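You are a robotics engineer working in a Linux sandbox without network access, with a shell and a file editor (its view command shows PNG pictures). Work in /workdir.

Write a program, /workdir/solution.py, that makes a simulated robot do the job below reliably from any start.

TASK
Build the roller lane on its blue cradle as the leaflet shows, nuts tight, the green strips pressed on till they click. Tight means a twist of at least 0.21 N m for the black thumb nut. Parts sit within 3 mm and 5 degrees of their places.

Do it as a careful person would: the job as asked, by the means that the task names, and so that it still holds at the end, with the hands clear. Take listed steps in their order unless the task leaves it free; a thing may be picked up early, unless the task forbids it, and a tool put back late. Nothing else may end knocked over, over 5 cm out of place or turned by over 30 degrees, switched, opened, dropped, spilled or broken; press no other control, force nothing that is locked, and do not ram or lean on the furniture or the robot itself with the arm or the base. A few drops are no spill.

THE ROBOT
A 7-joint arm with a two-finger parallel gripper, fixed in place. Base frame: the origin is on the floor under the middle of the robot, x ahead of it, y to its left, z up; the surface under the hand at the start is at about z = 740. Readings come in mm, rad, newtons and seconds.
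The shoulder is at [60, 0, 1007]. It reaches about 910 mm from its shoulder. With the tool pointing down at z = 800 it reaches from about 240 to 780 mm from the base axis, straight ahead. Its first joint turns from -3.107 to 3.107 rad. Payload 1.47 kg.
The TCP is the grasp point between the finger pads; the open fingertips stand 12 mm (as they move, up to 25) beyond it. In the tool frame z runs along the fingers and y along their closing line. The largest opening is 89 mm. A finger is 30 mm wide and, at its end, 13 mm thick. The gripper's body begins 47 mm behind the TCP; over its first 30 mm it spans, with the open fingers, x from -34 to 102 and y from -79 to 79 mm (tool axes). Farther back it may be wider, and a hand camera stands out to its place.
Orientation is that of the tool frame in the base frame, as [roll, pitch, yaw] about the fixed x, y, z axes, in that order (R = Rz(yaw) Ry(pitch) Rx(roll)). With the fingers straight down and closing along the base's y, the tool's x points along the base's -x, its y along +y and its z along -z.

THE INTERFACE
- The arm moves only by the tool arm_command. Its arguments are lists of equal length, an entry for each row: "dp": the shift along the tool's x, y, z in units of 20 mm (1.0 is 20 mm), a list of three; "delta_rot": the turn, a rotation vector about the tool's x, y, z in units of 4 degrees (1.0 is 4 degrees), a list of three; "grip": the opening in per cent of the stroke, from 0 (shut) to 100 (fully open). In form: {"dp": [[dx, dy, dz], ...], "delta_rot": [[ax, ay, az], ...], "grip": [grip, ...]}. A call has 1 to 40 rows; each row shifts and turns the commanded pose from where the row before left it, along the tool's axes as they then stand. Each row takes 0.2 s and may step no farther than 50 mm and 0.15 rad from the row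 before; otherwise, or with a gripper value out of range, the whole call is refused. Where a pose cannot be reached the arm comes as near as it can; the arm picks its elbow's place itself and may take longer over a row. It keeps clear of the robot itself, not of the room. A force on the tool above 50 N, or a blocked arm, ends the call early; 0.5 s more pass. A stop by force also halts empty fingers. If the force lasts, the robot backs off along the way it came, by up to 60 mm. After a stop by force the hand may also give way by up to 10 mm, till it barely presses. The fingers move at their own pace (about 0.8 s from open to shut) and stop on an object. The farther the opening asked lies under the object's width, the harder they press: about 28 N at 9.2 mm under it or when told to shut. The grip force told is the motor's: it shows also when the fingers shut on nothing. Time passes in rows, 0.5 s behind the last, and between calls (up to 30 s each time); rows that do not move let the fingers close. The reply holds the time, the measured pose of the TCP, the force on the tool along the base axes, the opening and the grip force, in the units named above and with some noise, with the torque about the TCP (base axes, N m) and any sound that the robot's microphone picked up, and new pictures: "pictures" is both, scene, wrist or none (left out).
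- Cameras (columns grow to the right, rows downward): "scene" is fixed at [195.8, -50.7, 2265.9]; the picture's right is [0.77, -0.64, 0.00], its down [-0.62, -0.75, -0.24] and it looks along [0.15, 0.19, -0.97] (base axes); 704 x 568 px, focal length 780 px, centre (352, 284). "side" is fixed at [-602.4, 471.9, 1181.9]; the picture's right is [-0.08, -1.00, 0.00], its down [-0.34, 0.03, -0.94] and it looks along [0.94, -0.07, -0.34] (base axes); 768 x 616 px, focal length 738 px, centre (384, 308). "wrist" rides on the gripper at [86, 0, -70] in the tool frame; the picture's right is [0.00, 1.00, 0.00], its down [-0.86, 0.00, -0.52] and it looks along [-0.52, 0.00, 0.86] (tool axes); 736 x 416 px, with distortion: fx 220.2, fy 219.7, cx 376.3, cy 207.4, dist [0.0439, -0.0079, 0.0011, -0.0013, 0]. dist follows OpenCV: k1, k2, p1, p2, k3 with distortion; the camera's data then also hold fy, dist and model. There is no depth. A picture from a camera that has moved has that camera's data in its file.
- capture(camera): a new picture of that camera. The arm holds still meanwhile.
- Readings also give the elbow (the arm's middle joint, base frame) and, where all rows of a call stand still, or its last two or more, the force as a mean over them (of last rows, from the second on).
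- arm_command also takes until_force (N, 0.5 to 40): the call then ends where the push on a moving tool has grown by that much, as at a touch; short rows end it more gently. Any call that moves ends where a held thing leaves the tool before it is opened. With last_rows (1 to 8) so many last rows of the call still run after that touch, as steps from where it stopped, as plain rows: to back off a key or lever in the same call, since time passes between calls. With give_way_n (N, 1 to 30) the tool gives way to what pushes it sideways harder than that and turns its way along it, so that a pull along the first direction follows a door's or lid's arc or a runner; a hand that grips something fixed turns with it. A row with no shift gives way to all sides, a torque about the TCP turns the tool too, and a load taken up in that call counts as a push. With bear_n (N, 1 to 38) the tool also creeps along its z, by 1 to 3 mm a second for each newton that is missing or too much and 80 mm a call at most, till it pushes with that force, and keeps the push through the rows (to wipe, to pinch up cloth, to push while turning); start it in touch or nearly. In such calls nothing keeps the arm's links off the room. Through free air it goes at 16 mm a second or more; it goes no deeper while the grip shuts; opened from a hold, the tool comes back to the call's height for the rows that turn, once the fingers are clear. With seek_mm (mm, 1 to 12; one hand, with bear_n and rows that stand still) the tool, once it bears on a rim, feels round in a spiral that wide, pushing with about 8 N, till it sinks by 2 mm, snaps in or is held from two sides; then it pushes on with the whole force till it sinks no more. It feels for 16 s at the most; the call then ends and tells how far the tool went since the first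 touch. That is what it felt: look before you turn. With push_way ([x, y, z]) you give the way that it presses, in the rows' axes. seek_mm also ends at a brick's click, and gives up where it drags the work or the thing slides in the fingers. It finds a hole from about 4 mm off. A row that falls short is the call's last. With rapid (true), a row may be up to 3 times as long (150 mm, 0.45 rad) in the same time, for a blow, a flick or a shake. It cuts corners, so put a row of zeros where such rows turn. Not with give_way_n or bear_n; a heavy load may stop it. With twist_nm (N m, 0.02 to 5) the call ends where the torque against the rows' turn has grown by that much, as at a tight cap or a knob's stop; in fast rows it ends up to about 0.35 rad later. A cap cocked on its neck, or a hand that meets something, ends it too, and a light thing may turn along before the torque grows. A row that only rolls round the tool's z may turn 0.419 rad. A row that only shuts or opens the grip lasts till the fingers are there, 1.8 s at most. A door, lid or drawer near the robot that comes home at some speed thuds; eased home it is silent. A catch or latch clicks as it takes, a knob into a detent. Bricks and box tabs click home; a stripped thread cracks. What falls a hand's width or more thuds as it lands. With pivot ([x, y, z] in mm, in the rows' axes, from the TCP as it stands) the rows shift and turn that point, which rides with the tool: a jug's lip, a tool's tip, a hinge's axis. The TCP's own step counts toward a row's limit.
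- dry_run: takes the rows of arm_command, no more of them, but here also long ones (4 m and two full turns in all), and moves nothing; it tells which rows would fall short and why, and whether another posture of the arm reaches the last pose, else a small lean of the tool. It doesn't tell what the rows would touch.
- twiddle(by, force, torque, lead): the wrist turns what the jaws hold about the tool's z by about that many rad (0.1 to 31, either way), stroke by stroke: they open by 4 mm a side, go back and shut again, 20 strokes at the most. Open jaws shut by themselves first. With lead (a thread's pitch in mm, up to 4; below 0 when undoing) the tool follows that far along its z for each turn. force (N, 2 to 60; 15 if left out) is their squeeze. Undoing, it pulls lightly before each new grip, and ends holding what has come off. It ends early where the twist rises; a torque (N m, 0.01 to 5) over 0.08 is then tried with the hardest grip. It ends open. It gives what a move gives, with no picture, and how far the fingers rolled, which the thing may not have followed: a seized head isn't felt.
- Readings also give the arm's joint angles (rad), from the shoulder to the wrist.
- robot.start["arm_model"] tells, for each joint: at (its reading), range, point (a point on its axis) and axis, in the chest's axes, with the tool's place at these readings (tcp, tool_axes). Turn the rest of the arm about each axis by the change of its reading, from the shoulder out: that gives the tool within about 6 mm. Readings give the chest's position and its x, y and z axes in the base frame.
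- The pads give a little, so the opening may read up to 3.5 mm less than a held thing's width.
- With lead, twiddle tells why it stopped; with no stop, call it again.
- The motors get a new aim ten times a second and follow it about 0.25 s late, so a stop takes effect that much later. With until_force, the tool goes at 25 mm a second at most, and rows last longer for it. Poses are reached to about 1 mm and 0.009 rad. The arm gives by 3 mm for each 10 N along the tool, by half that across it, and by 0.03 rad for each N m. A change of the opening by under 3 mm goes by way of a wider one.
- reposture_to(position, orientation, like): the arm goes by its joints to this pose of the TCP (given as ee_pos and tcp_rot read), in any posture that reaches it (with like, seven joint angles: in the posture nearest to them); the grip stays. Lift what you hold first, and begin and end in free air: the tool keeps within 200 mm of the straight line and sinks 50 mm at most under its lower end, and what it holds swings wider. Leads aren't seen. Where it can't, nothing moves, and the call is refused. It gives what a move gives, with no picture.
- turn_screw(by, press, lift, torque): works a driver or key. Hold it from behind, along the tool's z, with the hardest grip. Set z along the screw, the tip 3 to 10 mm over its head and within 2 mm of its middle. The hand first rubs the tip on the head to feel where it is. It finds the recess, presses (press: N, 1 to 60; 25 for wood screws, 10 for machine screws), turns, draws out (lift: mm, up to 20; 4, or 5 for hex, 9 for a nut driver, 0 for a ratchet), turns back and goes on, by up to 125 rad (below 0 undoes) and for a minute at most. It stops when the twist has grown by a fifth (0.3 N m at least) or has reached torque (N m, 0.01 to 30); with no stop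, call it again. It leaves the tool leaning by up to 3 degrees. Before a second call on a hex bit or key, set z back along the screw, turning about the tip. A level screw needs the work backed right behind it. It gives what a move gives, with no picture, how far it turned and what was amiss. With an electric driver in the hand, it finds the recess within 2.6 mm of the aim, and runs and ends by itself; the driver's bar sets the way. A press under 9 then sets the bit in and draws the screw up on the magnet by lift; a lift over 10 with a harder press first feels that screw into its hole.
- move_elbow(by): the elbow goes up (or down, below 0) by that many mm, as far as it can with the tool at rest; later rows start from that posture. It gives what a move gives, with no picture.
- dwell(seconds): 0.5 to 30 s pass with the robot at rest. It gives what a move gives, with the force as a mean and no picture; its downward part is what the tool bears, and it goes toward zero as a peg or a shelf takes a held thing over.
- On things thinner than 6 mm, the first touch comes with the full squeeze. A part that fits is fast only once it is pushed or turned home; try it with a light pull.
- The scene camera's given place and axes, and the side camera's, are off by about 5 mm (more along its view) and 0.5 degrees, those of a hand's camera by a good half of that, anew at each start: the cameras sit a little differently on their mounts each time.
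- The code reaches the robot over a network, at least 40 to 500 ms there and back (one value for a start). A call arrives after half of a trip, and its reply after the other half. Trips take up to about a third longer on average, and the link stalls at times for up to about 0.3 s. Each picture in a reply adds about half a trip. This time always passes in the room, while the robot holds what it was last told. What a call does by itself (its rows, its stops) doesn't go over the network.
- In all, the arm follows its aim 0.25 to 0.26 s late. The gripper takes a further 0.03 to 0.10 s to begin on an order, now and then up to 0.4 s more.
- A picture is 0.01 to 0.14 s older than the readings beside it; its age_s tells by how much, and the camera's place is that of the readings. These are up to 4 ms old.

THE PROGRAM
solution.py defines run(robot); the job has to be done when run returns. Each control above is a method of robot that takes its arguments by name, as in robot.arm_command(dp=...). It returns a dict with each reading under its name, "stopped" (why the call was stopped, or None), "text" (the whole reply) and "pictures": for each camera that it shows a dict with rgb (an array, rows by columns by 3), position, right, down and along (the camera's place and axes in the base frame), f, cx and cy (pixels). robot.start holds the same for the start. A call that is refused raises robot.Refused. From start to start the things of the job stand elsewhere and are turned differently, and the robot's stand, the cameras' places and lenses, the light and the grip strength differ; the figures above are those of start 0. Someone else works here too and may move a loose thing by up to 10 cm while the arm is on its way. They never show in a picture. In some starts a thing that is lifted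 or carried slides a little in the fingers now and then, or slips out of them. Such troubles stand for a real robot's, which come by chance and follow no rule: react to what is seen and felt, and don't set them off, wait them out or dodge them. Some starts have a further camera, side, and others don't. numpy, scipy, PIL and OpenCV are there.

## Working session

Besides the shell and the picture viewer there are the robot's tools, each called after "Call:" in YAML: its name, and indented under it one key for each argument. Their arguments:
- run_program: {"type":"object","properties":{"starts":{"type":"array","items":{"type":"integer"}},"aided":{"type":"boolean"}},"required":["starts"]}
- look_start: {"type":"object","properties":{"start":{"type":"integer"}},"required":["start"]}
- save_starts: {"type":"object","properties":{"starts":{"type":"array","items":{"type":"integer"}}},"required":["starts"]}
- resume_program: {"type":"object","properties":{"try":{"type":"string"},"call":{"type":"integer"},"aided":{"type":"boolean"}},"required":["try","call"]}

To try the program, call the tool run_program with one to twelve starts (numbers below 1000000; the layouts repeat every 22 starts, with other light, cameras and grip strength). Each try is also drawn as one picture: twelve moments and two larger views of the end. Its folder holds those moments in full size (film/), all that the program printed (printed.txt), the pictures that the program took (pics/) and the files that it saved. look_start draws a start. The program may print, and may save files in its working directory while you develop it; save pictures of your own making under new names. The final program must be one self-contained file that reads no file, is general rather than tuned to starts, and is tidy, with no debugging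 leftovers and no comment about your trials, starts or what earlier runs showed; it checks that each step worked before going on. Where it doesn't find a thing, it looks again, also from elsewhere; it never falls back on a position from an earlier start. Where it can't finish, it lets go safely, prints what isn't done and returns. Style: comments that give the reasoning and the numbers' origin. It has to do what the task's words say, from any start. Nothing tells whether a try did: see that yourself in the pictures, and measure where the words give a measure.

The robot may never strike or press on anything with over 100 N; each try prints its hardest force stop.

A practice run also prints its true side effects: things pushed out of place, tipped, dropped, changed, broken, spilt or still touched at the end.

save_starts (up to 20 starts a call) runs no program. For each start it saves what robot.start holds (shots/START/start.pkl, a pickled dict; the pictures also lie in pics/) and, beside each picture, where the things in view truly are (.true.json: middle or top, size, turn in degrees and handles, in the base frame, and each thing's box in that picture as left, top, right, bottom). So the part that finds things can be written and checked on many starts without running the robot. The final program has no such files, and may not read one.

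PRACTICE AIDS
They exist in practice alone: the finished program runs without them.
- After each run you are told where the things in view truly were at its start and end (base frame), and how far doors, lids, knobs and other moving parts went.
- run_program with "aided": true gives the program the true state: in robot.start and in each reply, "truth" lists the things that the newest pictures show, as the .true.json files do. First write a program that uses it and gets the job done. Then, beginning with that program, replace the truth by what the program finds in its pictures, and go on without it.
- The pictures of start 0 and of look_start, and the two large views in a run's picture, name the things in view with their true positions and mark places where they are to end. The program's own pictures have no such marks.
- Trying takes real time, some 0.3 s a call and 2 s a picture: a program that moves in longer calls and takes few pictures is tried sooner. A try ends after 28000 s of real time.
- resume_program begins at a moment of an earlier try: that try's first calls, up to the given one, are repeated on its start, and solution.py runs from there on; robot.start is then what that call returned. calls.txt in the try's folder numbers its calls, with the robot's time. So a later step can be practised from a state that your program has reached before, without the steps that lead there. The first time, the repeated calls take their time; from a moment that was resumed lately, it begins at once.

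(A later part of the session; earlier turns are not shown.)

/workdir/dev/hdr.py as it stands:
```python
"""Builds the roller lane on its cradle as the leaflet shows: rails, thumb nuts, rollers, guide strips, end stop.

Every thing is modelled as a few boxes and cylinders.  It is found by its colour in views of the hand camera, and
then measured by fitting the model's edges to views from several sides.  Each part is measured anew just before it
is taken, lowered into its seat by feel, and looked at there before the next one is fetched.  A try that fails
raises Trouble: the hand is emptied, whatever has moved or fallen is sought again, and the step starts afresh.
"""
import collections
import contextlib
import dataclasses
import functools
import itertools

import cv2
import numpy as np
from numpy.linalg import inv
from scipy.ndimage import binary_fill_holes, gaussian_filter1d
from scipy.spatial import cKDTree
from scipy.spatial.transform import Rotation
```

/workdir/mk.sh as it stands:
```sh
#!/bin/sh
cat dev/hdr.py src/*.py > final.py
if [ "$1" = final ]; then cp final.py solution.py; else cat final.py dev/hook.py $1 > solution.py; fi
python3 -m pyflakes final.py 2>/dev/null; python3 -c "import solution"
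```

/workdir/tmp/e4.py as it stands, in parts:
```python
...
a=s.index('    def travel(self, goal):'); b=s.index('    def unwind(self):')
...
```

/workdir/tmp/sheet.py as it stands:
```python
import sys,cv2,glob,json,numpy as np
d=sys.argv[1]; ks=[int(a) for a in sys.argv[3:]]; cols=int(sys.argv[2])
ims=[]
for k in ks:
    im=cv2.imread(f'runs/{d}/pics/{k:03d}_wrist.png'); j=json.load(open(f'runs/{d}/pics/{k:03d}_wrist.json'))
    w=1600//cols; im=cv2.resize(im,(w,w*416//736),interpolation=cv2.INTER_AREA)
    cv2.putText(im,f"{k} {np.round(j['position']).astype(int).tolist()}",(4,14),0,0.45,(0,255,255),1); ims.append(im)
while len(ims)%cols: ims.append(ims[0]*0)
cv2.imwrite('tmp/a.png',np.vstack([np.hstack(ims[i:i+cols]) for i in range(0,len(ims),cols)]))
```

```bash
cd /workdir; ls runs/036_start302/pics | grep wrist.png | sort -n | sed 's/_wrist.png//' | awk '$1>760' | tr '\n' ' '; echo; ls runs/036_start307/pics | grep wrist.png | sort -n | sed 's/_wrist.png//' | awk '$1<130' | tr '\n' ' '; K=$(ls runs/036_start302/pics | grep wrist.png | sort -n | sed 's/_wrist.png//' | tail -58 | head -28 | sed 's/^0*//'); python3 tmp/sheet.py 036_start302 4 $K
```

```text
764 766 768 770 772 774 776 778 780 782 784 786 788 790 792 794 797 799 802 804 806 810 813 815 817 819 821 823 825 827 829 832 834 836 841 851 860 862 864 866 868 870 872 874 876 879 881 883 888 901 908 910 912 915 917 919 924 933 940 942 944 947 949 951 955 964 973 975 977 
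000 005 009 011 014 016 019 021 024 026 029 031 034 038 041 043 049 070 073 075 078 080 082 085 087 089 093 095 097 103 116 128 
```

View /workdir/tmp/a.png

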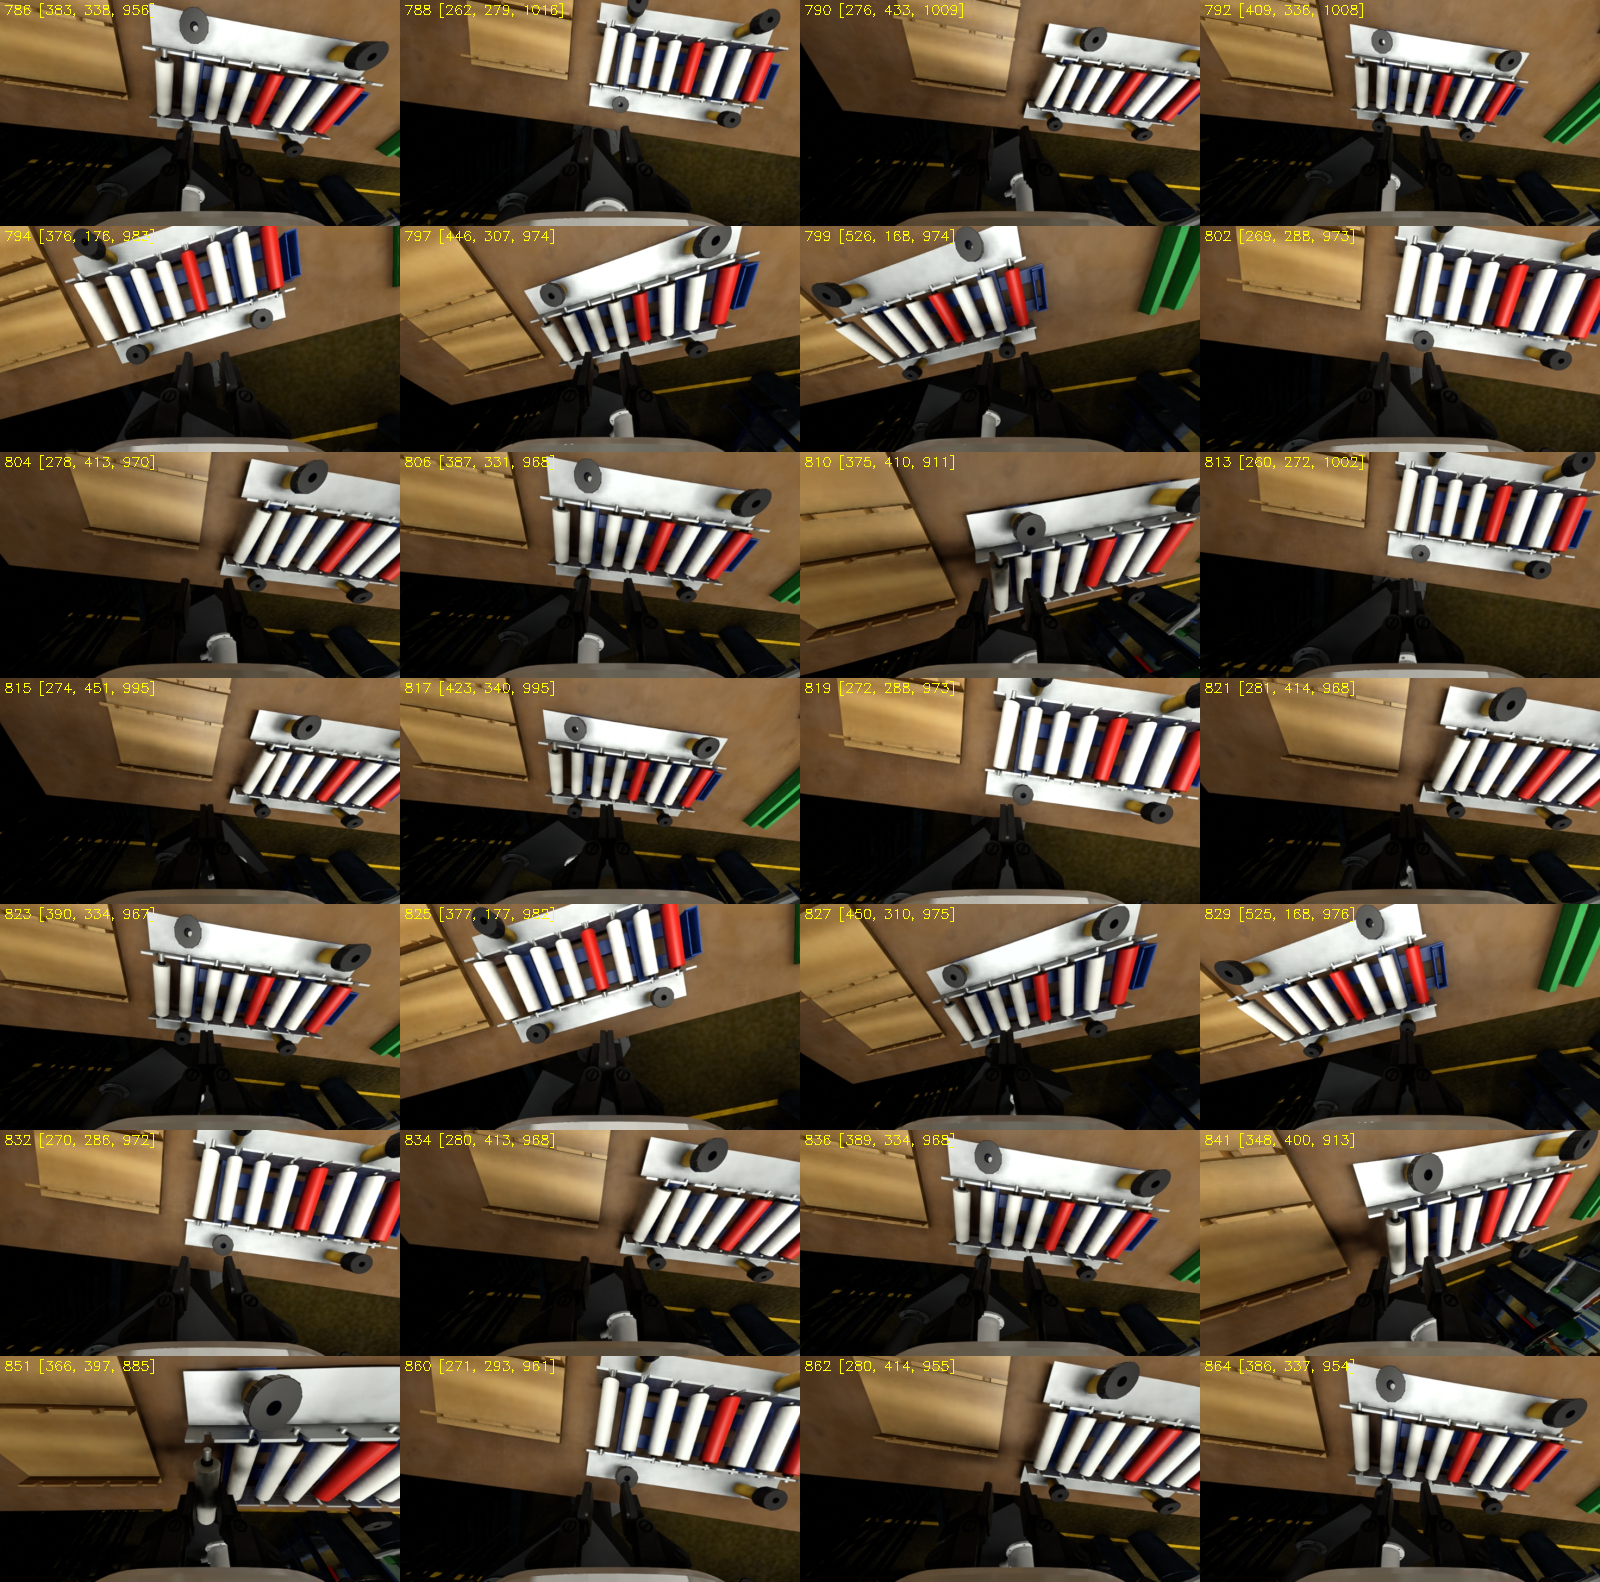

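```bash
cd /workdir; ls runs/036_start302/pics | grep wrist.png | sort -n | sed 's/_wrist.png//' | awk '$1>430 && $1<560' | tr '\n' ' '; python3 - <<'E'
import cv2,numpy as np
ims=[]
for k,(x,y) in ((802,(385,115)),(806,(300,150)),(810,(370,170)),(860,(385,115)),(864,(300,150)),(841,(360,200))):
    im=cv2.imread(f'runs/036_start302/pics/{k:03d}_wrist.png'); c=im[max(y-100,0):y+100,x-65:x+65]; c=cv2.resize(c,None,fx=4,fy=4,interpolation=cv2.INTER_CUBIC); cv2.putText(c,str(k),(5,25),0,0.9,(0,255,255),2); ims.append(c)
cv2.imwrite('tmp/a.png',cv2.resize(np.vstack([np.hstack(ims[:3]),np.hstack(ims[3:])]),None,fx=0.8,fy=0.8))
E
```

```text
478 480 482 485 487 489 494 505 513 515 517 520 522 524 529 540 551 553 555 558 
```

View /workdir/tmp/a.png

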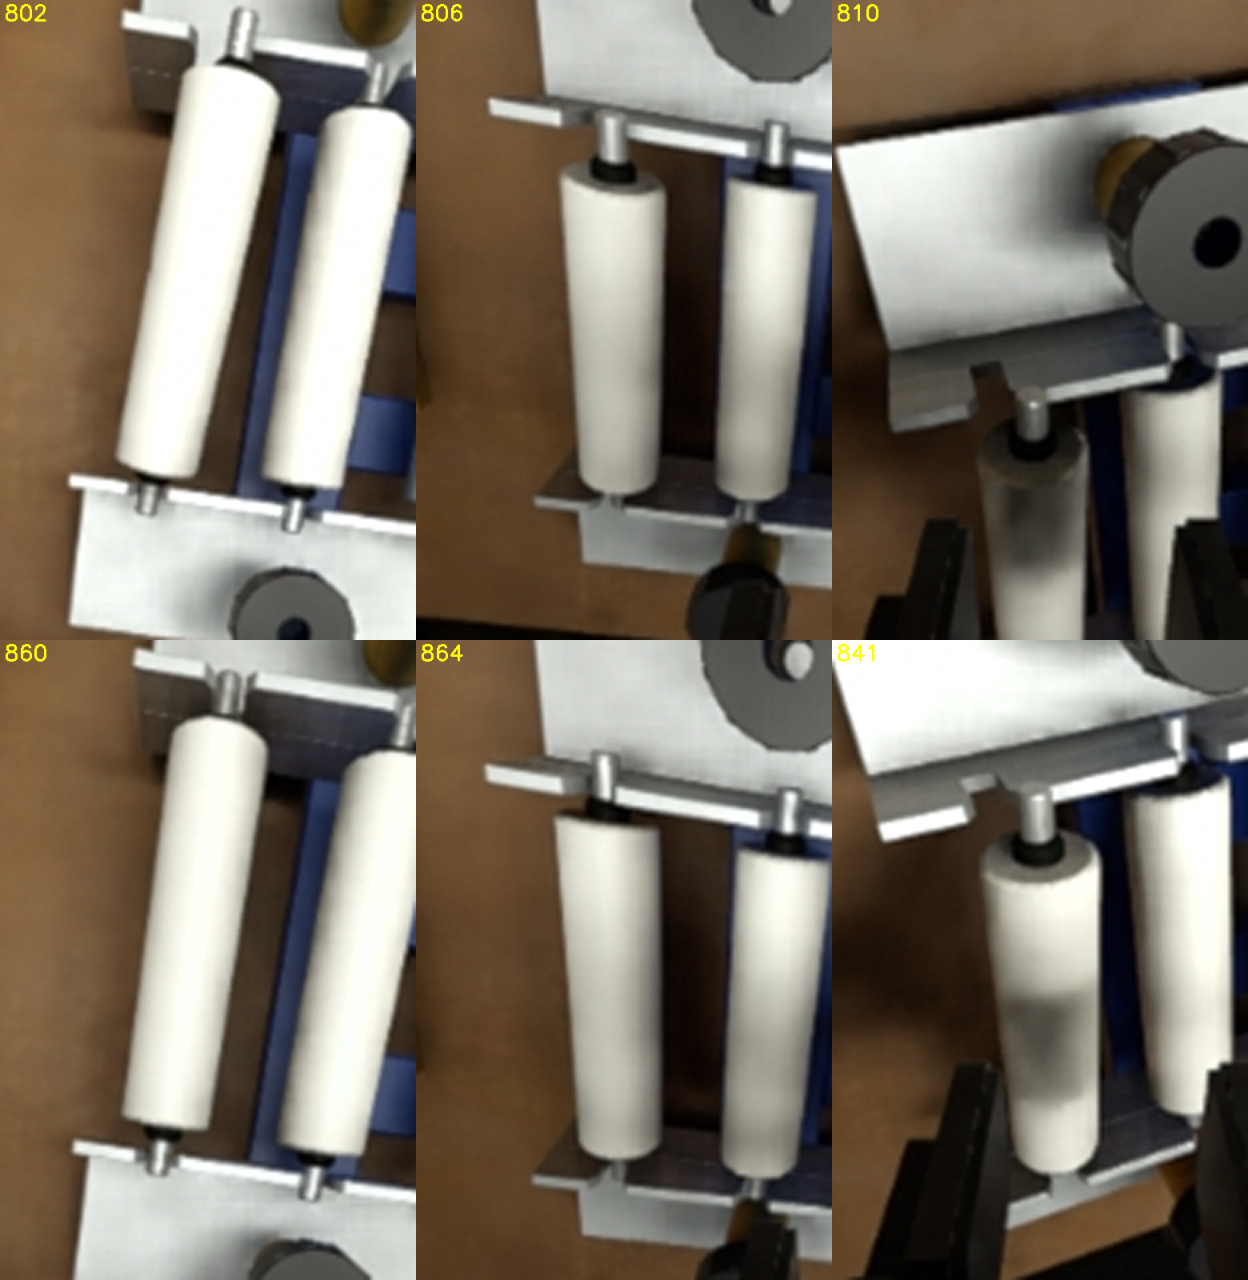

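```bash
cd /workdir; ls runs/036_start302/pics | grep wrist.png | sort -n | sed 's/_wrist.png//' | awk '$1>380 && $1<780' | tr '\n' ' '; python3 tmp/sheet.py 036_start302 3 505 513 515 517 540 551 553 555 $(ls runs/036_start302/pics | grep wrist.png | sort -n | sed 's/_wrist.png//' | awk '$1>570 && $1<600' | head -4)
```

```text
396 398 400 403 405 407 411 423 478 480 482 485 487 489 494 505 513 515 517 520 522 524 529 540 551 553 555 558 560 562 567 578 588 590 592 595 597 599 604 615 625 627 629 632 634 636 641 649 655 657 659 662 664 667 672 681 690 692 694 697 699 701 707 717 726 728 730 733 735 737 742 755 764 766 768 770 772 774 776 778 
```

View /workdir/tmp/a.png

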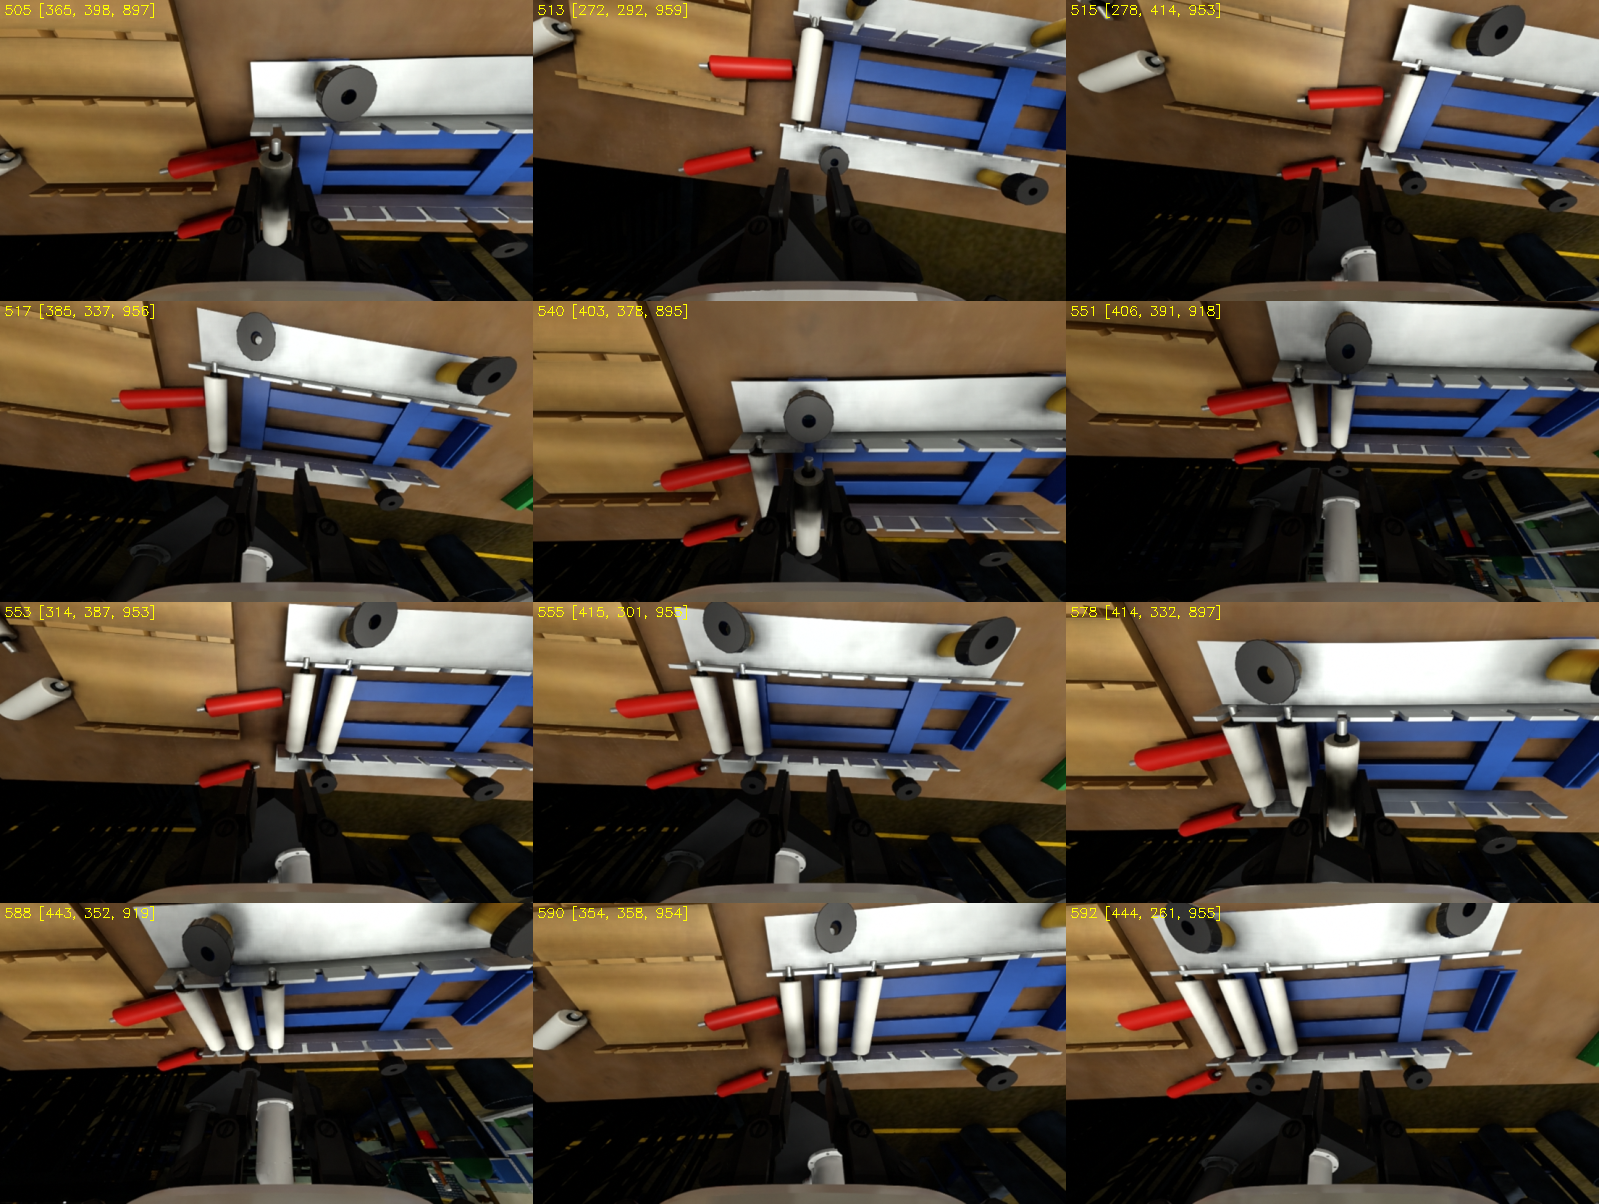

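```bash
cd /workdir; export OMP_NUM_THREADS=1 OPENBLAS_NUM_THREADS=1; ./mk.sh final; cp -r src bak/src_o; diff bak/solution_036.py solution.py; cmp final.py solution.py && awk 'length>120' solution.py; grep -n -i -E 'truth|open\(|pickle|debug|trial|\bstart [0-9]|earlier run' solution.py
```

```text
1192a1193,1197
> def release(width, T):
>     """The opening that frees a part.  A level hand opens wider, or its lower finger would still bear the part."""
>     return min(width + (6 if T[2, 2] < FLATTEST else 20), STROKE)
> 
> 
1428c1433
<         return T[2, 2] < -0.1 and self.kin.reaches(T) and self.hand_room(thing, min(width + 6, STROKE), T) > need
---
>         return T[2, 2] < -0.1 and self.kin.reaches(T) and self.hand_room(thing, release(width, T), T) > need
1551c1556
<         self.arm.jaws(min(self.width + 6, STROKE))
---
>         self.arm.jaws(release(self.width, self.arm.aim))
1793,1794c1798,1806
<         goal = self.pick(strip, [self.cradle.pose @ shift(x, y, 64) @ spin(2, yaw) @ spin(0, 10)
<                                  for x in (-100, 100) for y in (-30, 30) for yaw in (90, 270)], RISKY)
---
>         # The fingers have room only beside the lane, so it is held by one end and stood 30 mm to that side.
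>         # Away from the bench's edge is better: should it tumble off there, it does not reach the floor.
>         inland = np.sign(self.bench.site[:3, 1] @ self.cradle.pose[:3, 1])
>         for side in (inland, -inland):
>             goals = [self.cradle.pose @ shift(x, 30 * side, 64) @ spin(2, yaw) @ spin(0, 10)
>                      for x in (-100, 100) for yaw in (90, 270)]
>             if self.plan(strip, goals, RISKY):
>                 break
>         goal = self.pick(strip, goals, RISKY)
```

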